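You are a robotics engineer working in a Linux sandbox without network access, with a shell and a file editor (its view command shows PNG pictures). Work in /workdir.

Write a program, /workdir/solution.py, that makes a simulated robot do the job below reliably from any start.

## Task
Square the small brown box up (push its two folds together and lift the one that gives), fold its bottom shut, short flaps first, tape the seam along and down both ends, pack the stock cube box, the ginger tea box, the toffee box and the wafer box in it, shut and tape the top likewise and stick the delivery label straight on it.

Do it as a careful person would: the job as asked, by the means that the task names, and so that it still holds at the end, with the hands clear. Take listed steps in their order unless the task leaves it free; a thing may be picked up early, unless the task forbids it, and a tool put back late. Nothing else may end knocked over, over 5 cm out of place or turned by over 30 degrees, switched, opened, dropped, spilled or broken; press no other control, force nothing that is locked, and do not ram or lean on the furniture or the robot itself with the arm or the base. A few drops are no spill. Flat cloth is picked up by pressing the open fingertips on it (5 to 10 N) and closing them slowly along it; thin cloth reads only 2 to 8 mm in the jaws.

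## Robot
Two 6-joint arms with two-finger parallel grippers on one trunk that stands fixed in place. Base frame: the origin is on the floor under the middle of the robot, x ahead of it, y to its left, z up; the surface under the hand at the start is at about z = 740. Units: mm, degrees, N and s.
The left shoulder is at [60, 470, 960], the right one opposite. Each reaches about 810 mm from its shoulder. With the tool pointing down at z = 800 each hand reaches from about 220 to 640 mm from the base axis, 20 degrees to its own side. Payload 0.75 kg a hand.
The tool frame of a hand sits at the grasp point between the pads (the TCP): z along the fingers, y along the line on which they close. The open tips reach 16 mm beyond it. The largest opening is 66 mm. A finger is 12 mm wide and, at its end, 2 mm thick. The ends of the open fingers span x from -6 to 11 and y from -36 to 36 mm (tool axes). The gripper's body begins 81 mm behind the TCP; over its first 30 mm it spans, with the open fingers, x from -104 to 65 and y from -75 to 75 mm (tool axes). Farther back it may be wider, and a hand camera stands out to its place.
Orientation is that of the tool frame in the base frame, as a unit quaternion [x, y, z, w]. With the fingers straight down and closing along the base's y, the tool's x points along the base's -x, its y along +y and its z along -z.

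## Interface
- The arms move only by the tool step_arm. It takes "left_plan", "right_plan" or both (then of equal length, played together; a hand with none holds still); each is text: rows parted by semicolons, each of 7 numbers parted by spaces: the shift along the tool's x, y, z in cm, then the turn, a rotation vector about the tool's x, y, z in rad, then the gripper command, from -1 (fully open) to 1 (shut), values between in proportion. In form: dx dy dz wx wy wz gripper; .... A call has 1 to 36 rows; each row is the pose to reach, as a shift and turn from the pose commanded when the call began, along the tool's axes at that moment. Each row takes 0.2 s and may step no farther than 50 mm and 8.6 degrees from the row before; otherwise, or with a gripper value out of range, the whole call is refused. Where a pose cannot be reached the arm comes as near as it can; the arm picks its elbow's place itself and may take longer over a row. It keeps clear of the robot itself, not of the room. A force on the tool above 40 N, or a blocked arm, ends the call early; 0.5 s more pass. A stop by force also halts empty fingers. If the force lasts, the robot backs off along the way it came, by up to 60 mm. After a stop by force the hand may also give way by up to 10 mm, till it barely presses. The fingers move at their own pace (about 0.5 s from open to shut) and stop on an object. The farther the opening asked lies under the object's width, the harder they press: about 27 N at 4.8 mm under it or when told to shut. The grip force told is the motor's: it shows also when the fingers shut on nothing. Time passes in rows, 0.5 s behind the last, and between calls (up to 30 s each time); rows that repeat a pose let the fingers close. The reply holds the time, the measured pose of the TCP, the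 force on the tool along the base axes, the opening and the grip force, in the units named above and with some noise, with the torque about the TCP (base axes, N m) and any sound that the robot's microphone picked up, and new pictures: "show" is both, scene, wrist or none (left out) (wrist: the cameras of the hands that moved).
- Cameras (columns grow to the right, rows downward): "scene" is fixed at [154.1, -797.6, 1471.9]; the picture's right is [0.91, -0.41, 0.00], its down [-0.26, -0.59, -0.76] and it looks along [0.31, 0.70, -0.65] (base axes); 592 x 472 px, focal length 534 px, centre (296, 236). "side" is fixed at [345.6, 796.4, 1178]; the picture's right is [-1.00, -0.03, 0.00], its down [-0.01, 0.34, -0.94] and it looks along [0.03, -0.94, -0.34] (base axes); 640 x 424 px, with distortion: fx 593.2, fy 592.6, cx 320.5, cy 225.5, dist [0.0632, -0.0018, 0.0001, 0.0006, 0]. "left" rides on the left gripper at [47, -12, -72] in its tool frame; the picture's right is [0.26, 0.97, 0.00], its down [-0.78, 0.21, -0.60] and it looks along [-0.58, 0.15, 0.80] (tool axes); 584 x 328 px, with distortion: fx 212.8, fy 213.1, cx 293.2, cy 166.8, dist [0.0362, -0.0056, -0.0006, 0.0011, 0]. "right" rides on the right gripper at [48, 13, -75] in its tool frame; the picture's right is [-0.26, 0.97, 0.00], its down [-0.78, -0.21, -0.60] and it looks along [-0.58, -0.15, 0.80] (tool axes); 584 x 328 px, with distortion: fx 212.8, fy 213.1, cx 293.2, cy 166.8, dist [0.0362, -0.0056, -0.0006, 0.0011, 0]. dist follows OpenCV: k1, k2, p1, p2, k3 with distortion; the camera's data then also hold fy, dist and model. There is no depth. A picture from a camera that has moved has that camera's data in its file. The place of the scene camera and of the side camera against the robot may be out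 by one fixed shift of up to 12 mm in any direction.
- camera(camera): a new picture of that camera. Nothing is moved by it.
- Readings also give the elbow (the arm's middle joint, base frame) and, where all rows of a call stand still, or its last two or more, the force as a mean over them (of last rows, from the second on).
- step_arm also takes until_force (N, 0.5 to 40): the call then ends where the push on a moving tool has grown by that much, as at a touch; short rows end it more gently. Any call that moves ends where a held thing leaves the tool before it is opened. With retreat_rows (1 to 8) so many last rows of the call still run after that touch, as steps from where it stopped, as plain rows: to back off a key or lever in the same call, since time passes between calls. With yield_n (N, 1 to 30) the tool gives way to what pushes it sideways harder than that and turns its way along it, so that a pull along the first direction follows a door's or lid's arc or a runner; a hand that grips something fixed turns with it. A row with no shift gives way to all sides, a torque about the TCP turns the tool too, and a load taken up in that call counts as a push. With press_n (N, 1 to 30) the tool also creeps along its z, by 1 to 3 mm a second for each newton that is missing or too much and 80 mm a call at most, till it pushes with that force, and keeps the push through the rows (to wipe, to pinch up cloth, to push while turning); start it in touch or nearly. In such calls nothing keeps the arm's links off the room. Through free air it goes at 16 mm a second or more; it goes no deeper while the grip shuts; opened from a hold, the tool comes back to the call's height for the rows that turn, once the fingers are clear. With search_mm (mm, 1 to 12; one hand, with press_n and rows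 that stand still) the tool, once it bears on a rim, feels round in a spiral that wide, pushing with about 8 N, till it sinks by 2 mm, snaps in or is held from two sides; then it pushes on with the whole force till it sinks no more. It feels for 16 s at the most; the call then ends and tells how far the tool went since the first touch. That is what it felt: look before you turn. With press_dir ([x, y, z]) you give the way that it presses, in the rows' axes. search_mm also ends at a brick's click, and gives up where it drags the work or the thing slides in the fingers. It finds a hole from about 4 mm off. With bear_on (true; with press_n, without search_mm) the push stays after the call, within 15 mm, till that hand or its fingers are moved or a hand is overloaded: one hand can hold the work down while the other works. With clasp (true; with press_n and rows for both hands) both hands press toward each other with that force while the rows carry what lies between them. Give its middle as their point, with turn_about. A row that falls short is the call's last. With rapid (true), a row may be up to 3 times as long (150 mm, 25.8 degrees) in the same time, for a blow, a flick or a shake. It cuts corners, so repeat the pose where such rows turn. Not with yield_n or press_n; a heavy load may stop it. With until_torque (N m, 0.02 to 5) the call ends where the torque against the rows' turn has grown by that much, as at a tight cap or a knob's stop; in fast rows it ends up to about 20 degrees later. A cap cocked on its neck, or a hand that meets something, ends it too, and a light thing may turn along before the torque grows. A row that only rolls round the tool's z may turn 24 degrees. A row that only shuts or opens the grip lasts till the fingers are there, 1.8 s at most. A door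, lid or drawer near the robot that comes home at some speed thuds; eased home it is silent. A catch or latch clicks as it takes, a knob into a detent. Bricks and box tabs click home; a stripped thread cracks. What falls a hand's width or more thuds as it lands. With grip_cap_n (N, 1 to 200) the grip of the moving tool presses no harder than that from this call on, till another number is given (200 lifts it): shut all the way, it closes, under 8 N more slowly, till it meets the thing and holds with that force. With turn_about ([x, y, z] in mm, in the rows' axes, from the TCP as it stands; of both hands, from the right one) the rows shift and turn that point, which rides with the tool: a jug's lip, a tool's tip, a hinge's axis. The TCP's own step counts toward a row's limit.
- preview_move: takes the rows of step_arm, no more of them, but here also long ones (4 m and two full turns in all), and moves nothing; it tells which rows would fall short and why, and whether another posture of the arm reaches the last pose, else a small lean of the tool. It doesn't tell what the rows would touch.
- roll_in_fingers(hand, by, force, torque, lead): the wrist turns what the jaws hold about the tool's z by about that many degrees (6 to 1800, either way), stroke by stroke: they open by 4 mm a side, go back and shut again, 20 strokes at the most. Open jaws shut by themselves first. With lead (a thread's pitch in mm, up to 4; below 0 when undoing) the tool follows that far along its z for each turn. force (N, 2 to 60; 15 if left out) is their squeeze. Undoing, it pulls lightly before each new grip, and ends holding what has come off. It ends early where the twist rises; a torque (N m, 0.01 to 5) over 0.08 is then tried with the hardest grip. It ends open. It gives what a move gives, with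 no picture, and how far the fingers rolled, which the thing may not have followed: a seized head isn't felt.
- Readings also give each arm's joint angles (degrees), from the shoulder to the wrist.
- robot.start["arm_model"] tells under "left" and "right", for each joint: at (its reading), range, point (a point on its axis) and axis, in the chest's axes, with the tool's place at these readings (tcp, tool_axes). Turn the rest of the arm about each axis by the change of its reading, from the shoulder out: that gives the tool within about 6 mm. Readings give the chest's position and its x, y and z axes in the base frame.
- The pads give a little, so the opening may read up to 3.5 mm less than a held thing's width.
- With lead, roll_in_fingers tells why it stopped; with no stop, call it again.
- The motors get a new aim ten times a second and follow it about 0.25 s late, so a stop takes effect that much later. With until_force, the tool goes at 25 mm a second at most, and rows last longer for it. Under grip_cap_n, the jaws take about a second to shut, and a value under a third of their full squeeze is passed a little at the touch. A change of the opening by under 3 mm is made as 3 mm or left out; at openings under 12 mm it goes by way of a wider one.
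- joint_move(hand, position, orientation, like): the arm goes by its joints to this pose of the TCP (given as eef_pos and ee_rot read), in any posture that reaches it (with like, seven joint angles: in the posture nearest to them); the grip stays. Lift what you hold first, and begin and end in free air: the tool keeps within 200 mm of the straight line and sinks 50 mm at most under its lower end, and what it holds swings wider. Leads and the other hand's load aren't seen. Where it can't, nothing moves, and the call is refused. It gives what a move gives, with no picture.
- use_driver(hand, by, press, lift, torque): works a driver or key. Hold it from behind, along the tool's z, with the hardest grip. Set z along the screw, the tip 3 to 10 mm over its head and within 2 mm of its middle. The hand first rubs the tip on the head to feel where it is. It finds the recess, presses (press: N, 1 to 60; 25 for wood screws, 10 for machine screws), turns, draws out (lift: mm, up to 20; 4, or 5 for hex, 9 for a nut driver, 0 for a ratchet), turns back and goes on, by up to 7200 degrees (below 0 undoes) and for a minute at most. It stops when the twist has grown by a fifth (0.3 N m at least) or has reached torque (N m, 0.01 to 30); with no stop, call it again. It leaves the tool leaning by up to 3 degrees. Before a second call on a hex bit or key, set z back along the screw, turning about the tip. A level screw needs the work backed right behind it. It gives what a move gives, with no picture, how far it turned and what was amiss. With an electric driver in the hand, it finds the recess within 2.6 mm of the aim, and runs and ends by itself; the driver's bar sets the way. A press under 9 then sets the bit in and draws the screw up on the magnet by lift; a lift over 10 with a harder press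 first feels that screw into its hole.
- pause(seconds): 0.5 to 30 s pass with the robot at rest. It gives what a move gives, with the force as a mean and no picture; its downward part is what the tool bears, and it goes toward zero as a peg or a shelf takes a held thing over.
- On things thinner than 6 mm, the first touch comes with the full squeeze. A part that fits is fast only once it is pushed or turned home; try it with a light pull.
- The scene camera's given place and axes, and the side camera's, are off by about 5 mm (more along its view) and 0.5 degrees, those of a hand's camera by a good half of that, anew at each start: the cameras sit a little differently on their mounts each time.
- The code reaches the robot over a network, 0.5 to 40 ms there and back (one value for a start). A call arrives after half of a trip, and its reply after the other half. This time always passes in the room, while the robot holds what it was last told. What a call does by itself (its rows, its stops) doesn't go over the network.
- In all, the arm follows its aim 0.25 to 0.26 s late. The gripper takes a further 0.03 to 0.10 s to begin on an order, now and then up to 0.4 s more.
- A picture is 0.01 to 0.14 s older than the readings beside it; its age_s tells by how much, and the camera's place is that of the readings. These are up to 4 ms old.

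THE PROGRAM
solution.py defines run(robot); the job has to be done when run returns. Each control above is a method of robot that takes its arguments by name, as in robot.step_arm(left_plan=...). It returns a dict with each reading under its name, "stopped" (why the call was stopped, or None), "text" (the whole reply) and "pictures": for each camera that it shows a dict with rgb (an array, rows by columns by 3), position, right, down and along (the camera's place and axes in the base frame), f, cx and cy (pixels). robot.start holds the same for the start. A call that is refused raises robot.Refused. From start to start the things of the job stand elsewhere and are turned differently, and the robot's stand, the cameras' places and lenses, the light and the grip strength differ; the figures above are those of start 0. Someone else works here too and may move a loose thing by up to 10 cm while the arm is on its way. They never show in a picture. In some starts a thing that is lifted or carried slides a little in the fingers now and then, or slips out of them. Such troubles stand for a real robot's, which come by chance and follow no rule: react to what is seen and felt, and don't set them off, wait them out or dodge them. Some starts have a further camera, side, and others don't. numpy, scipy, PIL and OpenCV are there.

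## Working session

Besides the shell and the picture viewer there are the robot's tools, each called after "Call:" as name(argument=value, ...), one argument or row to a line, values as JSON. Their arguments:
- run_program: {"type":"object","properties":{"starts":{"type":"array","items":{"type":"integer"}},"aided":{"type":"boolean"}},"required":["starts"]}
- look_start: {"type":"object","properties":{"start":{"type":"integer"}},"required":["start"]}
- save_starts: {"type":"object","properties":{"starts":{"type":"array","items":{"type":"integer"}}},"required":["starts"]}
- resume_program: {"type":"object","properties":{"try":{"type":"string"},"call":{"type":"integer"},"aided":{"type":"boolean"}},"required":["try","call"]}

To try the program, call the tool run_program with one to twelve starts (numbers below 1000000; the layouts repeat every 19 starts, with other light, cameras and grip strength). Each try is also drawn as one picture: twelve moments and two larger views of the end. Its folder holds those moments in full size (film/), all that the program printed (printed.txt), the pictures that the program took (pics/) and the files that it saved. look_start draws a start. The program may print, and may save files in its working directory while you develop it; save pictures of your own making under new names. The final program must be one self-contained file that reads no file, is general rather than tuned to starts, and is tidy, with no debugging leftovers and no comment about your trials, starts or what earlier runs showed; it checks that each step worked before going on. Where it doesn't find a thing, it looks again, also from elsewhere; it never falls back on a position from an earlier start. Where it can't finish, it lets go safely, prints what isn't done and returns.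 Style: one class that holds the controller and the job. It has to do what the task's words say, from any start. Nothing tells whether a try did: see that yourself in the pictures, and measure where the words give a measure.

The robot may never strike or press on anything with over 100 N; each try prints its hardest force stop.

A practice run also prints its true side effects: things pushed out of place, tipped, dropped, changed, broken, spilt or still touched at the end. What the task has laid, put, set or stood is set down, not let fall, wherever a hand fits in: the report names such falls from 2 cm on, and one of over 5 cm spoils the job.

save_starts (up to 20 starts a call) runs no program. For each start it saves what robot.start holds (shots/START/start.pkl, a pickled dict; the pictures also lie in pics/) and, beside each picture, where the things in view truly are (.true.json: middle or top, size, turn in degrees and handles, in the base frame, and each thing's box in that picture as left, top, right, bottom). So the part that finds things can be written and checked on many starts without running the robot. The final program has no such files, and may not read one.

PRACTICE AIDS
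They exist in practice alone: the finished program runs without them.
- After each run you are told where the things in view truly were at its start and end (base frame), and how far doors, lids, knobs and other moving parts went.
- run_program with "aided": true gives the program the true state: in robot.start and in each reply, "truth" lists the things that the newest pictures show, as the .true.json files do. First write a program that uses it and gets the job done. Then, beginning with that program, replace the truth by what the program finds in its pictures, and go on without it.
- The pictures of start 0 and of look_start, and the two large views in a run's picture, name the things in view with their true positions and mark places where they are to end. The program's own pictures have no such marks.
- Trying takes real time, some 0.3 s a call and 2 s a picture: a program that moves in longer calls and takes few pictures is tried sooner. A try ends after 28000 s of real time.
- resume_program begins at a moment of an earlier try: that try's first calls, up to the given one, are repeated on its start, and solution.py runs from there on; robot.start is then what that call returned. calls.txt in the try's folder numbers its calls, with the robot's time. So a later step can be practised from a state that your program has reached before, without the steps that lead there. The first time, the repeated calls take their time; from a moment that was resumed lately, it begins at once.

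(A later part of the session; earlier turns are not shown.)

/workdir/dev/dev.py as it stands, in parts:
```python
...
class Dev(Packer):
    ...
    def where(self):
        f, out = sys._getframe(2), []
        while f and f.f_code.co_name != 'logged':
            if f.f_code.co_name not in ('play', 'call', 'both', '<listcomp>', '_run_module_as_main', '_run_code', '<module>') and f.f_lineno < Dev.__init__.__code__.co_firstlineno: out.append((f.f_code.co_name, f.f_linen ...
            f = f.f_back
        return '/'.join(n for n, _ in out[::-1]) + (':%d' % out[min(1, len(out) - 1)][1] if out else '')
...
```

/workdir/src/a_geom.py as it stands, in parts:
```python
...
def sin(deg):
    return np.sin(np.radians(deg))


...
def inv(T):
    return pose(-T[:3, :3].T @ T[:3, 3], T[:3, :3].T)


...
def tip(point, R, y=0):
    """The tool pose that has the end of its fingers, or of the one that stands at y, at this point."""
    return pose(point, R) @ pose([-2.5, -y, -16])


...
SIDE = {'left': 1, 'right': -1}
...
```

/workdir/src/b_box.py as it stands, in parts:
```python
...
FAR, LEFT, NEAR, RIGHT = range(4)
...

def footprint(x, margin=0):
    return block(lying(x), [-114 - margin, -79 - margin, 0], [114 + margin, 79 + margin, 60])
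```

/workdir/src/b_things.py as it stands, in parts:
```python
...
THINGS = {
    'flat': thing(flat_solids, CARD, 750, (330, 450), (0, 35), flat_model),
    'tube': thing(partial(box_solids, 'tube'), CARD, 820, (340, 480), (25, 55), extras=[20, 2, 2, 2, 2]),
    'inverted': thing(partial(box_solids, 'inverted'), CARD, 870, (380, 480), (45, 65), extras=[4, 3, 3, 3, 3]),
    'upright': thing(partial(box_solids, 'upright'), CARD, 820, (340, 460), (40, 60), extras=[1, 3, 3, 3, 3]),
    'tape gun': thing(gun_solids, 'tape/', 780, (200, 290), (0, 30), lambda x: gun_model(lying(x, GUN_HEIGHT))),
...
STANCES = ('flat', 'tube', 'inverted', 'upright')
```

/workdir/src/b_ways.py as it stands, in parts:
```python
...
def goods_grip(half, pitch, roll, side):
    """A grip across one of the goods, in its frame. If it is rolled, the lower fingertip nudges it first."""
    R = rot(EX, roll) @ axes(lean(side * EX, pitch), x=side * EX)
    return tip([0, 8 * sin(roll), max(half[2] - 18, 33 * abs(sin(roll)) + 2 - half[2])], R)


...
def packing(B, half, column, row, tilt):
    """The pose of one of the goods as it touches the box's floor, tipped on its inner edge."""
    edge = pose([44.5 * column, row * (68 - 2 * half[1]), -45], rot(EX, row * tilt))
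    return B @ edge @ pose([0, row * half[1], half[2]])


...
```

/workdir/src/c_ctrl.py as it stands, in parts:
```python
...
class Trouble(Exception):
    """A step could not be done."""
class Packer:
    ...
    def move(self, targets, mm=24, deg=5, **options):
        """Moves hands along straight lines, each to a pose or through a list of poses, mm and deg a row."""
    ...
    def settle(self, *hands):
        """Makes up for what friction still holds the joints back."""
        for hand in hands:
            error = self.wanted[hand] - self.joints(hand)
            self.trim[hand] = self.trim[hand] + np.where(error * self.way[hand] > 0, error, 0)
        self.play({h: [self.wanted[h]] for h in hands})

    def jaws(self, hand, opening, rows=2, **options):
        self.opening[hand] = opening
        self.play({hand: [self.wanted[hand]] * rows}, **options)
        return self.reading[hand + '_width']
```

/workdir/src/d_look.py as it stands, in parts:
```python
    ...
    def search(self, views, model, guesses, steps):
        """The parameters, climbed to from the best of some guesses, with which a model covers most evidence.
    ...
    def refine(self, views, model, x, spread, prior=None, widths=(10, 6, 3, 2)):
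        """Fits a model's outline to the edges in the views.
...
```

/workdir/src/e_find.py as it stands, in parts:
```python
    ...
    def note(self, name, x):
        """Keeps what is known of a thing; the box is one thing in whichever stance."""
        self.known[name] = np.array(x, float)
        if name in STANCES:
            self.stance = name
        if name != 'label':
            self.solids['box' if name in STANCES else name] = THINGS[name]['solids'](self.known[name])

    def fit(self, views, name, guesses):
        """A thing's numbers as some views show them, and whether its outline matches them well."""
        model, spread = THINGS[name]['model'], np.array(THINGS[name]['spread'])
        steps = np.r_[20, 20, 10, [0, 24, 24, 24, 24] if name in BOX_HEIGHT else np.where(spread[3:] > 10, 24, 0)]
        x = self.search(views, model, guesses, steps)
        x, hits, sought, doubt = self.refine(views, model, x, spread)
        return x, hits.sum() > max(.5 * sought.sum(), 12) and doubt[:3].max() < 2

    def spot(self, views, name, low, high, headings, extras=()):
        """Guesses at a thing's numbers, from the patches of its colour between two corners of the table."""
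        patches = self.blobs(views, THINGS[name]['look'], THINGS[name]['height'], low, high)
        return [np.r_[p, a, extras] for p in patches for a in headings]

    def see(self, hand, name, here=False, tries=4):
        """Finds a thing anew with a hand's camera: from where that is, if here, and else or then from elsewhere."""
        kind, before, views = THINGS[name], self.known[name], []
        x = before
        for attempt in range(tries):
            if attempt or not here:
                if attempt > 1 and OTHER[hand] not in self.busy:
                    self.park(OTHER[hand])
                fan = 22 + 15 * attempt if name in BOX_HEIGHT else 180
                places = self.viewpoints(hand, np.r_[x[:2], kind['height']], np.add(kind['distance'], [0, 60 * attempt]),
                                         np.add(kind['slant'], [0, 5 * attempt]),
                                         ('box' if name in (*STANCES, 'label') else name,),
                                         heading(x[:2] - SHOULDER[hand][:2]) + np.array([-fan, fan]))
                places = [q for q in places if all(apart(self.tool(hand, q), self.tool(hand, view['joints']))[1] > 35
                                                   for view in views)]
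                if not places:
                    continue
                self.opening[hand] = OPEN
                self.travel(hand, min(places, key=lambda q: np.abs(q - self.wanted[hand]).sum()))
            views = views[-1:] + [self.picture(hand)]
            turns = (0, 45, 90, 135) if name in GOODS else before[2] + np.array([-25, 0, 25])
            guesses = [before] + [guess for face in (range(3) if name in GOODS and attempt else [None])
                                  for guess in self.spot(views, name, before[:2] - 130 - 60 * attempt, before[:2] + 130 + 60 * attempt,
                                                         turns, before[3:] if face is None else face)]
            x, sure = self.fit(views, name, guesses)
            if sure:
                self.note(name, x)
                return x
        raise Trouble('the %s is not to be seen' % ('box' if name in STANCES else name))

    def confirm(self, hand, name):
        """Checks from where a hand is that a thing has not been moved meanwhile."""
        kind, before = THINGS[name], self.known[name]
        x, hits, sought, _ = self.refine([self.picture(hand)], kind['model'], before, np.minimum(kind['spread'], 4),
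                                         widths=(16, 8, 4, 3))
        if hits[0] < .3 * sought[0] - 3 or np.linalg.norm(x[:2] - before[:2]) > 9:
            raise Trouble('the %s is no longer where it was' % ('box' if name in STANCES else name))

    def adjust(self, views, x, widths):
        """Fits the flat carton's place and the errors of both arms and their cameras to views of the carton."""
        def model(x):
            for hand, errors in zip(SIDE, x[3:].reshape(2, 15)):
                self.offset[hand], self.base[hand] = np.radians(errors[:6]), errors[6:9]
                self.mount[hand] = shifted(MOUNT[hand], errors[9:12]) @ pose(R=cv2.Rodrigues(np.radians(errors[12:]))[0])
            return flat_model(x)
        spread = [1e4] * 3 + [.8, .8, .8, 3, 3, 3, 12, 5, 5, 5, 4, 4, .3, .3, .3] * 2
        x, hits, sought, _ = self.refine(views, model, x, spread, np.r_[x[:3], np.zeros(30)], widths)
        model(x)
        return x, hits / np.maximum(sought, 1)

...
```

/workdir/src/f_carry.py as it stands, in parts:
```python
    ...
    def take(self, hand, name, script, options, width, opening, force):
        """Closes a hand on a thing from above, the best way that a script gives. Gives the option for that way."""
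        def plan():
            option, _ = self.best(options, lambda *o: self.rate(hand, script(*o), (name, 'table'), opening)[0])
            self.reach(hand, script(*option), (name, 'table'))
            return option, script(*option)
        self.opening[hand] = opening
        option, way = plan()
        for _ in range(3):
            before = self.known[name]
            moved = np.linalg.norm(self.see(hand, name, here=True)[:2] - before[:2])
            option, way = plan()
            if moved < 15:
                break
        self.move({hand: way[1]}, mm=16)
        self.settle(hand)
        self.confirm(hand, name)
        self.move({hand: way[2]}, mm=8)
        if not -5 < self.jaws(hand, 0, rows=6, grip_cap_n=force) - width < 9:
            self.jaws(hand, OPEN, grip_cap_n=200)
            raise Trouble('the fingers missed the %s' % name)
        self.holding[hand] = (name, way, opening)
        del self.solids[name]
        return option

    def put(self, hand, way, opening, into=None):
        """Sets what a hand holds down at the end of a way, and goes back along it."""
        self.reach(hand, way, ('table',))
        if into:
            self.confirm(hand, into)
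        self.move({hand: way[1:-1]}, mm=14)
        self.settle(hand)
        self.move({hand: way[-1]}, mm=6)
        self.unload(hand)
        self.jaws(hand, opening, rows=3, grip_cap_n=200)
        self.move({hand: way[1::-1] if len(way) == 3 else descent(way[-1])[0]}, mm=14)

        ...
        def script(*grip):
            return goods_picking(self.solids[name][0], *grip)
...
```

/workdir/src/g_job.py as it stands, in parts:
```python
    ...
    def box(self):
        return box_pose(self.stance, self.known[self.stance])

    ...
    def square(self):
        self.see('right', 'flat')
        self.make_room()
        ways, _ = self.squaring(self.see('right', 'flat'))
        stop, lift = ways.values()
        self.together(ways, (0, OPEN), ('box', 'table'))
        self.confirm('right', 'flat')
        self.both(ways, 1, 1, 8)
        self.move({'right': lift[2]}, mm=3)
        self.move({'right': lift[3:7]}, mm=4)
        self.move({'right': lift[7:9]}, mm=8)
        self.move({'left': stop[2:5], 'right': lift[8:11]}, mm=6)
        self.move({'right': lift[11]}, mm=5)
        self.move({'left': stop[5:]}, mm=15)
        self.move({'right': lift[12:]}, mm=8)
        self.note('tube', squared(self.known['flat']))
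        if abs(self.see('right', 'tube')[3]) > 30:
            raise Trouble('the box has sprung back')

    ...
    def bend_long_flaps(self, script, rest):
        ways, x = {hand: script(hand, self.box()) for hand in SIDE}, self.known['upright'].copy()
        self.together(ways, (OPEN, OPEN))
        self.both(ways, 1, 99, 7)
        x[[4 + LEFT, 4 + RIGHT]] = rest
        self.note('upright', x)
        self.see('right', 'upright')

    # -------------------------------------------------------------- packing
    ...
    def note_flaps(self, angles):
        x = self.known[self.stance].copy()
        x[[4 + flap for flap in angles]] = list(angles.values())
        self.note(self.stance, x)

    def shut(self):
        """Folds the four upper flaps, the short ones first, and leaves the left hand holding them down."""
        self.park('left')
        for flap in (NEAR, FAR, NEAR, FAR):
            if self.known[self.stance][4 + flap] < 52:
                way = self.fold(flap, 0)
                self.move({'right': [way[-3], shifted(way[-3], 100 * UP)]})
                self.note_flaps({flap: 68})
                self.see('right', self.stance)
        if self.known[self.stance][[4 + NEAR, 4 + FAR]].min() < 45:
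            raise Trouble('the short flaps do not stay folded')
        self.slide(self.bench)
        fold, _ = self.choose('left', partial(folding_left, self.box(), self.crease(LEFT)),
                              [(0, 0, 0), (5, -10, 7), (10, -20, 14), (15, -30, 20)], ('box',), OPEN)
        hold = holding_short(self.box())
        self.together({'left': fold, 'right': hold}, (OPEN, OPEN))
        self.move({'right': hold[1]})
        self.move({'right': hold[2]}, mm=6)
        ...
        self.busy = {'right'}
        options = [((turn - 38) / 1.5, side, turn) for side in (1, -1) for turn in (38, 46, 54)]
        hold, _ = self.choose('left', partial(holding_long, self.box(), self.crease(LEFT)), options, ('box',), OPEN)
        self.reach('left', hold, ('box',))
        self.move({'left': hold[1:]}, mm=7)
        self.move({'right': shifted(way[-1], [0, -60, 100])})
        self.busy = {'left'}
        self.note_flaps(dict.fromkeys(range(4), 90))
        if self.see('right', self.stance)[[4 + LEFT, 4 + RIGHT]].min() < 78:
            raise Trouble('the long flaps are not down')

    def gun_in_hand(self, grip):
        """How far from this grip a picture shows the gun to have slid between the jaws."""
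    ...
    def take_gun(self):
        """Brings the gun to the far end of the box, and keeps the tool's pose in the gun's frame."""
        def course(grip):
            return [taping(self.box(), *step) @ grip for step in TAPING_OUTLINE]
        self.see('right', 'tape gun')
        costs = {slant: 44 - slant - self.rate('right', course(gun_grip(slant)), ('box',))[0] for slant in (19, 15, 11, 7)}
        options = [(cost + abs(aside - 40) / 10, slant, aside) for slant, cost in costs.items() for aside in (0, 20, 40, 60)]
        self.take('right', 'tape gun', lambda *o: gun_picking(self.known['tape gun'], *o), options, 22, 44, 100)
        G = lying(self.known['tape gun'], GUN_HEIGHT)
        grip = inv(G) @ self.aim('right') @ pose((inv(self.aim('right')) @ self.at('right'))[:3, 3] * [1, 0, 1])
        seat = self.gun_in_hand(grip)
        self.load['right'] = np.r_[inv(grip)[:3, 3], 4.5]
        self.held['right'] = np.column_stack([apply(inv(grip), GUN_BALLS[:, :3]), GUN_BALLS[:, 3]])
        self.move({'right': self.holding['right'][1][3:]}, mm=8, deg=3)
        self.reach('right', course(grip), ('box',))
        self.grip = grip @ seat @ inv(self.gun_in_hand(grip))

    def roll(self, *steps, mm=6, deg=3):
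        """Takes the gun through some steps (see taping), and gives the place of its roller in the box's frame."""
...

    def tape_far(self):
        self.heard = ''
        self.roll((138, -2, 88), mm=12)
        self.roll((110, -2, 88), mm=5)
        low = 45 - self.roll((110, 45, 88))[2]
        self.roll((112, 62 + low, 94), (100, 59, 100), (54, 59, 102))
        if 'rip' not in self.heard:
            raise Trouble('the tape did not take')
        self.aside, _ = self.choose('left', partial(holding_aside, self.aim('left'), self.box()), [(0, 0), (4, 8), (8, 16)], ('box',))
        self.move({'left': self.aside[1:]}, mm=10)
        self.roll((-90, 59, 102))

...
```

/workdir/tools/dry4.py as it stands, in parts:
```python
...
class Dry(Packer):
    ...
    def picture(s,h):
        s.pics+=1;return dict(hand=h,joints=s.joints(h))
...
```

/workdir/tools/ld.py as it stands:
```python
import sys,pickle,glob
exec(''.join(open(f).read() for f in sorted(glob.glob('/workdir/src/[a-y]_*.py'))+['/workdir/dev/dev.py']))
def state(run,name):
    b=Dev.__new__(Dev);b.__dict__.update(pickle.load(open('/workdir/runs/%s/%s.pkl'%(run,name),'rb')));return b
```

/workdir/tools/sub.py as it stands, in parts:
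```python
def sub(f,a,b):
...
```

```bash
cd /workdir && cat dev/dev.py; cat exp/j1.py; cat mk2.sh mk.sh; cat lg; cat lt
```

```text
import pickle, copy, os, sys, time, json, glob, traceback
np.set_printoptions(precision=1, suppress=True, linewidth=200)
BOX = 'small brown box'; GUN = 'red tape gun'
def fmt(v): return '[' + ' '.join('%.0f' % a for a in np.ravel(v)) + ']'
class Dev(Packer):
    """logging, truth and resume; every step stores the state so that resume=(try, k) goes on from step k"""
    def __init__(self, robot, resume=None, last=99, once=False):
        self.n = 0; self.truth = {}; self.k = 0
        Packer.__init__(self, robot) if not resume else None
        if resume:
            self.__dict__.update(pickle.load(open('/workdir/runs/%s/m%s.pkl' % resume, 'rb'))); self.robot = robot
        else:
            for t in robot.start.get('truth') or []: self.truth[t['name']] = dict(t, n=0)
        self.first, self.last, self.once = self.k, last, once
    def log(self, *a):
        open('log.txt', 'a').write(' '.join(' '.join(map(str, a)).split()) + '\n')
    def steps(self):
        return Packer.steps(self)[self.first:self.last + 1]
    def attempt(self, what, step):
        names = [w for w, _ in Packer.steps(self)]
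        if what in names:
            self.k = names.index(what)
            if not os.path.exists('m%d.pkl' % self.k): self.mark(self.k)
        def logged():
            try: step()
            except Exception as e:
                self.log('TROUBLE', self.n, what, repr(e)[:200], ['%s:%d' % (f.name, f.lineno) for f in traceback.extract_tb(sys.exc_info()[2])][1:]); raise
        ok = Packer.attempt(self, what, logged)
        if not ok:
            self.snap('scene')
            if self.once: raise StopIteration
        return ok
    def work(self):
        try: Packer.work(self); self.k += 1; self.mark(self.k)
        except StopIteration: pass
    def where(self):
        f, out = sys._getframe(2), []
        while f and f.f_code.co_name != 'logged':
            if f.f_code.co_name not in ('play', 'call', 'both', '<listcomp>', '_run_module_as_main', '_run_code', '<module>') and f.f_lineno < Dev.__init__.__code__.co_firstlineno: out.append((f.f_code.co_name, f.f_lineno))
            f = f.f_back
        return '/'.join(n for n, _ in out[::-1]) + (':%d' % out[min(1, len(out) - 1)][1] if out else '')
    def call(self, control, **a):
        self.n += 1
        r = Packer.call(self, control, **a); moved = []
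        for t in r.get('truth') or []:
            old = self.truth.get(t['name'], {}); ref = old.get('ref')
            if 'yaw' in t and (t['name'] == BOX or not t['name'].startswith(BOX)):
                now = np.r_[t['centre'], t['yaw'], t['tilt']]
                if ref is not None and np.abs(now - ref).max() > 1.5: moved.append(t['name']); ref = now
                if ref is None: ref = now
            self.truth[t['name']] = dict(t, n=self.n, ref=ref)
        if control == 'step_arm': self.tell(self.where(), [h[0] for h in SIDE if h + '_plan' in a], moved)
        else:
            if moved: self.tell('camera', '', moved)
            self.shot = r['pictures'][a['camera']]
            pickle.dump(dict(p=self.shot, cam=a['camera'], q={h: self.joints(h) for h in SIDE}, truth=r.get('truth'), offset=self.offset, base=self.base, mount=self.mount, cast=self.cast, known=self.known, stance=self.stance, where=self.where(), width={h: self.reading[h + '_width'] for h in SIDE}), open('%03d.pk' % self.n, 'wb'))
        for line in r['text'].split('\n'):
            k = line.split(':')[0]
            if not (k.startswith(('left_', 'right_', 'chest', 'clock', 'taken', 'stops so far')) or 'allow a turn' in k): self.log('  >', self.n, line[:250])
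        return r
    chunk = 0
    def play(self, paths, **o):
        n = len(next(iter(paths.values())))
        for i in range(0, n, self.chunk or n): Packer.play(self, {h: p[i:i + (self.chunk or n)] for h, p in paths.items()}, **o)
    def mark(self, name):
        d = {k: v for k, v in self.__dict__.items() if k not in ('robot', 'shot')}
        d['reading'] = {k: v for k, v in self.reading.items() if k != 'pictures'}
        pickle.dump(d, open('m%s.pkl' % name, 'wb')); self.log('MARK', name, 'call', self.n, 't=%.0f' % self.reading['clock'])
    def snap(self, cam):
        self.call('camera', camera=cam)
    def refine(self, *a, **k):
        r = Packer.refine(self, *a, **k)
        self.log('  fit', self.n, self.where(), np.round(r[0][:8], 1), 'hits', fmt(r[1]), 'of', fmt(r[2]), 'doubt %.1f' % r[3][:3].max())
        return r
    def see(self, hand, name, *a, **k):
        x = Packer.see(self, hand, name, *a, **k); t = self.true_x(name)
        self.log('  SAW', name, fmt(x), '' if t is None else 'error ' + fmt(np.r_[x[:2] - t[:2], wrap(x[2] - t[2], 180)]))
        return x
    def true_x(self, name):
        try:
            if name == 'flat': F = true_flat({n: t for n, t in self.truth.items() if t['n'] >= self.n - 1}); return np.r_[apply(F, [185, 0, 0])[:2], heading(F[:, 0])]
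            if name in STANCES:
                T = self.true_box(2); return np.r_[T[:2, 3], self.truth[BOX]['yaw'] + (90 if name == 'tube' else 0)]
            t = self.truth[{'tape gun': GUN, 'feeder': 'delivery label', 'label': 'delivery label'}.get(name, name)]
            return np.r_[t['centre'][:2], t['yaw'] + (90 if name in ('feeder', 'label') else 0)]
        except Exception: return None
    def tell(self, tag, hands='lr', things=()):
        r = self.reading; s = '%d %s t=%.0f' % (self.n, tag, r['clock'])
        for h in SIDE:
            if h[0] in hands: s += ' | %s %s e%s F%s w%.1f' % (h[0].upper(), fmt(self.at(h)[:3, 3]), fmt(self.at(h)[:3, 3] - self.aim(h)[:3, 3]), fmt(r[h + '_contact_force']), r[h + '_width'])
        ang = {''.join(w[0] for w in n.split()[3:]): t['now'] for n, t in sorted(self.truth.items()) if 'now' in t and t['n'] == self.n}
        old = self.__dict__.setdefault('ang', {}); ang = {k: v for k, v in ang.items() if abs(v - old.get(k, 0)) > 1.5}; old.update(ang)
        s += ' | ' + ' '.join('%s %.0f' % a for a in ang.items() if a[0] not in ('bw', 'rw') or 'lw' not in ang)
        for n in things:
            t = self.truth[n]; s += ' | %s %s y%d t%d' % (n[:5], fmt(t['centre']), t['yaw'], t['tilt'])
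            if n == GUN and 'roll' in tag: s = s[:s.rindex('|') + 2] + gunpose(self)
        self.log(s)
    def true_box(self, fresh=1):
        """origin in the middle, X left->right, Y to the top flaps, Z front->back"""
        M = {'front': (0, 0, -76.75), 'back': (0, 0, 76.75), 'left': (-111.75, 0, 0), 'right': (111.75, 0, 0)}; A = []; P = []
        last = max(t['n'] for n, t in self.truth.items() if n.startswith(BOX))
        for n, t in self.truth.items():
            w = n.split()[3:]
            if not n.startswith(BOX) or t['n'] < last - fresh + 1 or w == ['inside']: continue
            if not w: A.append(M['front']); P.append(t['centre'])
            elif w[1] == 'wall': A.append(M[w[0]]); P.append(t['centre'])
            else: A.append(np.add(M[w[0]], [0, (51 if w[0] in ('front', 'back') else 47) * (1 if w[1] == 'top' else -1), 0])); P.append(t['pivot'])
        A, P = np.array(A, float), np.array(P, float)
        R = Rotation.align_vectors(P - P.mean(0), A - A.mean(0))[0].as_matrix()
        return pose(P.mean(0) - R @ A.mean(0), R)
def gunpose(b):
    t = b.truth[GUN]; c = np.array(t['centre'], float); h = np.array(t['handles'], float).ravel()[:3] - c; Bi = inv(b.box())
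    h = Bi[:3, :3] @ h; phi = math.degrees(math.atan2(h[2], -h[0])) + 11; zz = cos(t['tilt']); r = apply(Bi, c) + Rotation.align_vectors([unit(h), [0, -1, zz]], [unit([-88, -18, 0]), UP], weights=[10, 1])[0].apply(ROLLER)
    return 'phi %.0f t%.0f roller %s fk %s' % (phi, t['tilt'], fmt(r), fmt(apply(Bi @ b.at('right') @ inv(b.grip), ROLLER)))
def true_flat(T):
    loc = {'': (110, 0), ' left wall': (75, 0), ' back wall': (260, 0), ' right wall': (295, 0), ' left top flap': (75, 85), ' left bottom flap': (75, -85), ' right top flap': (295, 85), ' right bottom flap': (295, -85), ' front top flap': (110, 88.7), ' front bottom flap': (110, -88.7), ' back top flap': (260, 88.7), ' back bottom flap': (260, -88.7)}
    A = np.array([v for k, v in loc.items() if BOX + k in T]); B = np.array([T[BOX + k]['centre'][:2] for k in loc if BOX + k in T]); assert len(A) > 1
    a = A - A.mean(0); b = B - B.mean(0); R = rot(UP, math.degrees(math.atan2((a[:, 0] * b[:, 1] - a[:, 1] * b[:, 0]).sum(), (a * b).sum())))
    return pose(np.r_[B.mean(0) - R[:2, :2] @ A.mean(0), 740], R)
def run(robot):
    Dev(robot, once=True).work()
#!/bin/bash
cd /workdir; ./mk.sh src/[a-y]_*.py dev/dev.py "$@"
#!/bin/bash
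cat "$@" > /workdir/solution.py && python3 -m py_compile /workdir/solution.py && rm -rf /workdir/__pycache__
#!/bin/bash
# lg run from to [regex to drop]
awk -v a=$2 -v b=$3 '{n=($1=="fit"||$1==">"||$1=="TROUBLE")?$2:($1!~/^[0-9]+$/)?m:$1; m=n; if(n+0>=a&&n+0<=b)print}' /workdir/runs/$1/log.txt | grep -Ev "${4:-travel.*\| *$}" | sed -E 's/ t=[0-9]+//; s/(seal|pack|square)\///; s/\/move//; s/ w66.0| w65.9| w66.1| w0.0| w0.1//g; s/ \| *$//; s/ \| \|/ |/; s/-0([] ])/0\1/g'
#!/bin/bash
/workdir/lg $1 $2 $3 "${4:-travel}" | sed -E 's/[a-z_\/]*roll:[0-9]+ \| //; s/R \[[-0-9 ]+\] //; s/e\[[-0-9 ]+\] //; s/roller //; s/ \|//g' | tr '\n' '~' | sed -E 's/~> [0-9]+ heard:/ </g' | tr '~' '\n'
```

```bash
cd /workdir && for s in 5 4 10; do echo == $s; a=$(grep -n 'take_gun/reach' runs/052_start$s/log.txt | tail -1 | cut -d: -f2 | cut -d' ' -f1); ./lt 052_start$s $((a-4)) $((a+13)) 'travel|put' | cut -c1-200; done; cat tools/dry4.py
```

```text
== 5
fit 121 tape/take_gun/gun_in_hand:1467 [1.6 2.8 4.3] hits [44] of [97] doubt 0.4
122 tape/take_gun:1470 F[-1 1 -7] w21.8 red t [383 -594 913] y13 t51
fit 126 tape/take_gun/gun_in_hand:1472 [ 0.6 3.3 -2.2] hits [49] of [85] doubt 0.2
127 F[6 2 -6] w21.8 phi 89 t86 [135 -16 -13] fk [137 0 -10]
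128 F[10 1 -5] w21.8 phi 85 t87 [125 -16 -12] fk [123 -3 -10]
129 F[3 0 -8] w21.8 phi 85 t87 [125 -17 32] fk [121 -4 36] < rip
130 F[12 0 5] w25.2 phi 85 t89 [117 -9 60] fk [78 0 69] < rip
131 tape/tape_far:1488 L [405 -71 934] F[2 -2 14] small [297 -41 866] y176 t90 red t [483 -150 1057] y169 t91
132 F[4 1 3] w21.8 phi 105 t89 [-98 -3 66] fk [-92 4 64] < snap, rip
133 F[1 3 1] w21.8 phi 62 t90 [-129 0 65] fk [-124 4 68] < rip, rip
134 F[1 0 2] w21.8 phi 28 t89 [-127 -2 63] fk [-126 3 66]
135 F[0 1 6] w24.1 phi 14 t88 [-93 -1 63] fk [-107 6 36] < rip
136 F[-2 0 7] w26.3 phi 35 t86 [-62 -5 65] fk [-99 13 33] < rip, rip
137 tape:1501 F[1 1 -2] w24.4 red t [163 -105 1066] y-15 t84 < rip
138 tape:1502 L [414 13 1007] F[4 -5 0]
== 4
fit 121 tape/take_gun/gun_in_hand:1467 [ 0.7 3.5 -0.9] hits [41] of [103] doubt 0.3
122 tape/take_gun:1470 F[0 0 -6] w21.8 red t [443 -541 914] y13 t52
fit 126 tape/take_gun/gun_in_hand:1472 [ 0.9 2. -1.4] hits [42] of [83] doubt 0.2
127 F[4 1 -3] w21.8 phi 89 t90 [128 -5 -7] fk [138 -3 -8]
128 F[10 -1 -4] w22.2 phi 84 t91 [119 -7 -11] fk [123 -7 -10]
129 F[5 -1 -8] w22.2 phi 84 t91 [119 -6 33] fk [121 -5 35] < rip
130 F[6 1 2] w21.8 phi 104 t92 [42 2 65] fk [51 4 65] < rip, rip
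131 tape/tape_far:1488 L [427 -88 937] F[2 -3 14]
132 F[4 1 4] w21.8 phi 104 t92 [-104 2 66] fk [-95 4 64] < rip, rip, rip, rip
133 F[3 5 -4] w21.8 phi 58 t91 [-142 2 55] fk [-130 1 57]
134 F[1 0 -1] w21.8 phi 31 t91 [-140 0 53] fk [-128 -1 58]
135 F[-4 2 -1] w21.8 phi 33 t91 [-135 -1 3] fk [-120 1 10] < rip
136 F[-4 2 -5] w22.2 phi 60 t91 [-141 -1 -2] fk [-124 2 1] < snap
137 tape:1501 F[0 2 -7] w21.8 red t [171 -122 1047] y-9 t90
138 tape:1502 L [434 -4 1010] F[6 -5 0]
== 10
fit 120 tape/take_gun/gun_in_hand:1467 [ 0.5 -0.1 -1.1] hits [37] of [102] doubt 0.2
121 tape/take_gun:1470 F[-1 1 -7] w21.7 red t [447 -549 912] y15 t50
fit 125 tape/take_gun/gun_in_hand:1472 [0.7 1.1 2.1] hits [30] of [64] doubt 0.3
126 F[2 0 -2] w21.7 phi 89 t91 [131 -2 -9] fk [135 -1 -8]
127 F[11 0 -6] w22.0 phi 86 t92 [122 -5 -11] fk [123 -6 -10]
128 F[5 0 -8] w22.0 phi 85 t92 [122 -3 32] fk [121 -5 33] < rip
129 F[7 2 3] w21.7 phi 104 t93 [48 1 66] fk [52 4 66] < rip, rip, rip
130 tape/tape_far:1488 L [428 -80 936] F[3 -1 14]
131 F[5 2 3] w21.7 phi 105 t92 [-98 1 67] fk [-94 3 65] < rip, rip, rip, rip
132 F[0 0 -1] w21.7 phi 53 t91 [-134 1 54] fk [-128 0 58]
133 F[1 0 -1] w21.7 phi 31 t91 [-136 1 52] fk [-130 -1 57]
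134 F[-4 2 0] w22.0 phi 32 t91 [-129 -1 4] fk [-122 3 10] < rip, rip
135 F[-6 1 -4] w22.0 phi 60 t91 [-135 -1 -3] fk [-127 3 0] < snap
136 tape:1501 F[1 1 -8] w22.0 red t [176 -113 1046] y-9 t90
137 tape:1502 L [437 3 1007] F[5 -5 0]
# dry4.py starts...: the whole job, kinematic only
import sys,os
os.environ['OMP_NUM_THREADS']=os.environ['OPENBLAS_NUM_THREADS']='1'
exec(open('/workdir/tools/ld.py').read())
LAY=pickle.load(open('/workdir/tools/layouts.pkl','rb'))
class Dry(Packer):
    def __init__(s,st):
        class R:
            class Refused(Exception):pass
            start=pickle.load(open('/workdir/shots/%d/start.pkl'%st,'rb'))
        Packer.__init__(s,R);s.st=st;s.out=[];s.n=0;s.pics=0
    def call(s,control,**a):
        r=dict(s.reading);r['text']='clock';r['stopped']=None;n=0;s.n+=1;s.heard+='rip snap'
        for h in SIDE:
            r[h+'_joint angles']=np.insert(np.degrees(s.wanted[h]),2,0)
            if h+'_plan' in a:
                f=sys._getframe(4);r[h+'_width']=s.opening[h] or (f.f_locals['width'] if f.f_code.co_name=='take' else r[h+'_width'] if h in s.holding else 2.4)
                A=np.array([[0]*7]+[[float(v) for v in x.split()] for x in a[h+'_plan'].split(';')]);n=len(A)
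                Rr=Rotation.from_rotvec(A[:,3:6]);d=np.linalg.norm(np.diff(A[:,:3],axis=0),axis=1).max()*10;t=np.degrees((Rr[:-1].inv()*Rr[1:]).magnitude()).max()
                if d>50 or t>8.6: s.out.append('STEP %s %.0f %.1f %s'%(h,d,t,f.f_code.co_name))
        r['clock']+=.2*n+.3;s.reading=r;return r
    def play(s,paths,**o):
        for h,p in paths.items():
            if len(paths)==1:
                g=s.arm_gap(h,np.array(p)).min()
                if g<float(os.environ.get('G',-9)):s.out.append('ARMS %s %.0f'%(s.caller(),g))
            ig=('box','table','arm',sys._getframe(2).f_locals.get('name'),sys._getframe(3).f_locals.get('name'));c=s.clearance(h,np.array(p),ig,max(s.opening[h],s.reading[h+'_width']*(h in s.holding))).min()
            if c<0 and not s.caller().startswith('label'):s.out.append('HIT %s %s %.0f'%(s.caller(),min((n for n in s.solids if n not in ig),key=lambda n:s.clearance(h,np.array(p),[m for m in s.solids if m!=n]+['table','arm']).min())[:6],c))
        Packer.play(s,paths,**o)
    def caller(s):
        f=sys._getframe(2)
        while f.f_code.co_name in('move','together','both','reach','travel','jaws','settle'):f=f.f_back
        return '%s:%d'%(f.f_code.co_name,f.f_lineno)
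    def survey(s):
        for n,x in LAY[s.st].items(): s.note(n,x)
    def picture(s,h):
        s.pics+=1;return dict(hand=h,joints=s.joints(h))
    def spot(s,*a,**k):return [0]
    def fit(s,views,name,guesses):return s.known[name],True
    def strip(s,end):
        try:Packer.strip(s,end)
        except KeyError:return 60,1
    def log(s,*a):pass
    def confirm(s,*a):s.pics+=1
    def gun_in_hand(s,g):s.pics+=1;return pose()
    def reach(s,hand,poses,ignore=(),*a):
        m,p=s.rate(hand,poses,ignore,*a)
        if m<float(os.environ.get('M',5)):s.out.append('%s %s m%.0f'%(s.caller(),hand[0],m)+('(e%.0f c%.0f)'%(s.ease(p),s.clearance(hand,p,(*ignore,'arm'),*a).min()) if p is not None else ''))
        Packer.reach(s,hand,poses,ignore,*a)
    def shift_goods(s,name,*a):
        Packer.shift_goods(s,name,*a);a and s.out.append('%s->%s'%(name[:3],fmt(s.known[name][:2])))
    def take(s,h,name,*a):
        o=Packer.take(s,h,name,*a)
        if (o[0]!=19 if len(o)==2 else o[1] or abs(o[0])>24):s.out.append('%s %s%s'%(h[0],name[:3],o))
        return o
    def choose_places(s):
        p=Packer.choose_places(s)
        if np.abs(s.bench-BENCH).max():s.out.append('bench '+fmt(s.bench))
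        if np.abs(p-s.known['flat']).max():s.out.append('drag '+fmt(p-s.known['flat']))
        return p
if os.path.exists('/workdir/tools/dry_more.py'):exec(open('/workdir/tools/dry_more.py').read())
def one(st):
    b=Dry(st);t0=time.process_time()
    for k,(what,step) in enumerate(b.steps()):
        try: step()
        except Trouble as e:
            b.out.append('ERR %s: %s %s'%(what,e,['%s:%d'%(f.name,f.lineno) for f in traceback.extract_tb(sys.exc_info()[2])][1:4]));break
    return '%d t%d n%d p%d cpu%d | '%(st,b.reading['clock'],b.n,b.pics,time.process_time()-t0)+'; '.join(dict.fromkeys(b.out))
if __name__=='__main__':
    import multiprocessing as mp
    with mp.Pool(os.cpu_count()) as P:
        for r in P.imap(one,[int(a) for a in sys.argv[1:]] or range(19)):print(r,flush=True)
```

```bash
cd /workdir && cat tools/sub.py && cat > /tmp/e.py <<'EOF'
exec(open('/workdir/tools/sub.py').read())
def edit(path, pairs):
    s = open(path).read()
    for a, b in pairs:
        assert s.count(a) == 1, (path, a[:60], s.count(a))
        s = s.replace(a, b)
    open(path, 'w').write(s)
def between(path, first, last, new):
    s = open(path).read(); i = s.index(first); j = s.index(last, i) if last else len(s)
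    open(path, 'w').write(s[:i] + new + s[j:])
EOF
cp /tmp/e.py tools/ed.py; sed -i 1d tools/ed.py
cat > /tmp/p1.py <<'EOF'
exec(open('/workdir/tools/ed.py').read())
between('src/e_find.py', '    def fit(', '    def spot(', '''    def fit(self, views, name, guesses):
        """A thing's numbers as some views show them, and whether its outline matches them well."""
        model, spread = THINGS[name]['model'], np.array(THINGS[name]['spread'])
        x = self.search(views, model, guesses, np.r_[20, 20, 10, np.where(spread[3:] > 10, 24, 0)])
        x, hits, sought, doubt = self.refine(views, model, x, spread)
        return x, hits.sum() > max(.5 * sought.sum(), 12) and doubt[:3].max() < 2

''')
edit('src/e_find.py', [
('''    def see(self, hand, name, here=False, tries=4):
        """Finds a thing anew with a hand's camera: from where that is, if here, and else or then from elsewhere."""''',
'''    def see(self, hand, name, here=False, otherwise=None):
        """Finds a thing anew with a hand's camera: from where that is, if here, and else or then from elsewhere.

        For the box, otherwise gives the angles that some flaps have if they are not as they should be.
        """'''),
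('for attempt in range(tries):', 'for attempt in range(4):'),
('''            x, sure = self.fit(views, name, guesses)
''', '''            x, sure = self.fit(views, name, guesses + [with_flaps(guess, otherwise) for guess in guesses if otherwise])
''')])
between('src/e_find.py', '    def confirm(', '    def adjust(', '''    def unmoved(self, hand, name):
        """Whether, seen from where a hand is, a thing still stands where it was found."""
        kind, before = THINGS[name], self.known[name]
        x, hits, sought, _ = self.refine([self.picture(hand)], kind['model'], before, np.minimum(kind['spread'], 4),
                                         widths=(16, 8, 4, 3))
        return hits[0] >= .3 * sought[0] - 3 and np.linalg.norm(x[:2] - before[:2]) < (16 if name in STANCES else 8)

''')
edit('src/b_box.py', [('def footprint(', '''def with_flaps(x, angles):
    return np.r_[x[:4], [angles.get(flap, x[4 + flap]) for flap in range(4)]]


def footprint(''')])
between('src/f_carry.py', '        self.opening[hand] = opening\n        option, way = plan()', '    def put(', '''        for _ in range(5):
            self.opening[hand], before = opening, self.known[name]
            plan()
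            if np.linalg.norm(self.see(hand, name, here=True)[:2] - before[:2]) > 15:
                continue
            self.opening[hand] = opening
            option, way = plan()
            self.move({hand: way[1]}, mm=16)
            self.settle(hand)
            if self.unmoved(hand, name):
                self.move({hand: way[2]}, mm=8)
                if -5 < self.jaws(hand, 0, rows=6, grip_cap_n=force) - width < 9:
                    self.holding[hand] = (name, way, opening)
                    del self.solids[name]
                    return option
                self.jaws(hand, opening, grip_cap_n=200)
            self.move({hand: way[1::-1]}, mm=16)
        raise Trouble('the fingers missed the %s' % name)

''')
edit('src/f_carry.py', [('''        if into:
            self.confirm(hand, into)
''', '''        if into and not self.unmoved(hand, into):
            raise Trouble('the box has been moved')
''')])
edit('src/b_ways.py', [('return tip([0, 8 * sin(roll),', 'return tip([-side * np.clip(pitch, -9, 9), 8 * sin(roll),'), ('44.5 * column', '52.5 * column')])
edit('src/g_job.py', [
("        self.confirm('right', 'flat')\n", "        if not self.unmoved('right', 'flat'):\n            raise Trouble('the box has been moved')\n"),
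('''        x = self.known[self.stance].copy()
        x[[4 + flap for flap in angles]] = list(angles.values())
        self.note(self.stance, x)
''', '''        self.note(self.stance, with_flaps(self.known[self.stance], angles))
'''),
('''        ways, x = {hand: script(hand, self.box()) for hand in SIDE}, self.known['upright'].copy()
''', '''        ways = {hand: script(hand, self.box()) for hand in SIDE}
'''),
('''        x[[4 + LEFT, 4 + RIGHT]] = rest
        self.note('upright', x)
        self.see('right', 'upright')
''', '''        self.note_flaps({LEFT: rest, RIGHT: rest})
        self.see('right', 'upright')
'''),
('''                self.note_flaps({flap: 68})
                self.see('right', self.stance)
''', '''                self.note_flaps({flap: 68})
                self.see('right', self.stance, otherwise={flap: 10})
'''),
("if self.see('right', self.stance)[[4 + LEFT, 4 + RIGHT]].min() < 78:", "if self.see('right', self.stance, otherwise={RIGHT: 45})[4 + RIGHT] < 70:"),
("        seat = self.gun_in_hand(grip)\n", ""), ("grip @ seat @ inv(", "grip @ inv("),
("self.roll((112, 62 + low, 94), (100, 59, 100), (54, 59, 102))", "self.roll((114, 70 + low, 94), (100, 68 + low, 100))\n        self.roll((98, 59, 102))\n        self.roll((54, 59, 102))"),
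])
edit('tools/dry4.py', [("def confirm(s,*a):s.pics+=1", "def unmoved(s,*a):s.pics+=1;return True")])
EOF
python3 /tmp/p1.py && ./mk2.sh exp/j1.py && time python3 tools/dry4.py; nproc
```

```text
def sub(f,a,b):
    s=open('/workdir/'+f).read();assert s.count(a)>=1,(f,a);open('/workdir/'+f,'w').write(s.replace(a,b))
def cut(f,a,b,new):
    s=open('/workdir/'+f).read();i=s.index(a);j=s.index(b,i) if b else len(s);open('/workdir/'+f,'w').write(s[:i]+new+s[j:])
2multiprocessing.pool.RemoteTraceback: 
"""
Traceback (most recent call last):
  File "/workdir/tools/dry4.py", line 65, in one
    try: step()
         ~~~~^^
  File "<string>", line 1536, in seal
  File "<string>", line 1419, in shut
  File "<string>", line 1053, in see
  File "<string>", line 244, in with_flaps
TypeError: 'int' object is not subscriptable
"""

The above exception was the direct cause of the following exception:

Traceback (most recent call last):
  File "/workdir/tools/dry4.py", line 72, in <module>
    for r in P.imap(one,[int(a) for a in sys.argv[1:]] or range(19)):print(r,flush=True)
             ~~~~~~^^^^^^^^^^^^^^^^^^^^^^^^^^^^^^^^^^^^^^^^^^^^^^^^^
TypeError: 'int' object is not subscriptable

real	0m2.555s
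user	0m4.610s
sys	0m0.085s
```

```bash
cd /workdir && sed -i 's/def spot(s,\*a,\*\*k):return \[0\]/def spot(s,v,name,*a,**k):return [s.known[name]]/' tools/dry4.py && time python3 tools/dry4.py
```

```text
0 t1006 n326 p63 cpu10 | 
1 t956 n310 p61 cpu9 | 
2 t1002 n322 p63 cpu9 | drag [0 0 20]; sto->[310 40]; r waf[24, 28, -1]
3 t1016 n327 p63 cpu10 | l sto[12, -9, -1]
4 t1023 n328 p63 cpu9 | 
5 t981 n311 p61 cpu8 | r tap[11, 40]
6 t1005 n326 p63 cpu10 | drag [0 0 20]; tof->[490 200]; turn_over:1341 l m4(e4 c3); slide:1358 l m-14(e9 c-3); HIT slide:1362 feeder -4; HIT bend_long_flaps:1368 feeder -1
7 t972 n312 p61 cpu8 | put:1161 r m4(e9 c0)
8 t991 n325 p63 cpu9 | l tof[0, 9, 1]; tof->[400 80]
9 t991 n324 p63 cpu8 | sto->[310 80]
10 t964 n308 p61 cpu10 | 
11 t333 n105 p19 cpu6 | drag [0 0 17]; gin->[490 320]; r tap[11, 40]; turn_over:1341 r m-109(e10 c-22); ERR turn it over: the right hand cannot get at its work ['turn_over:1341', 'together:1227', 'reach:49']
12 t931 n297 p59 cpu10 | 
13 t954 n320 p63 cpu12 | drag [0 30 16]; tof->[445 0]; sto->[400 80]
14 t1007 n325 p63 cpu10 | l tof[24, 9, -1]
15 t953 n319 p64 cpu12 | bench [370 -156 -6]; waf->[355 120]; tof->[490 120]; label:1554 l m-28(e16 c-7); ERR stick the label on: the left hand cannot get at its work ['label:1554', 'reach:49', 'reach:873']
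16 t1067 n355 p67 cpu12 | gin->[355 120]; waf->[490 40]; turn_over:1341 l m3(e4 c2); r sto[24, 23, 1]
17 t975 n323 p63 cpu13 | drag [0 30 20]; tof->[355 80]; sto->[490 280]
18 t924 n304 p61 cpu9 | sto->[310 40]
real	1m38.446s
user	3m14.077s
sys	0m0.538s
```

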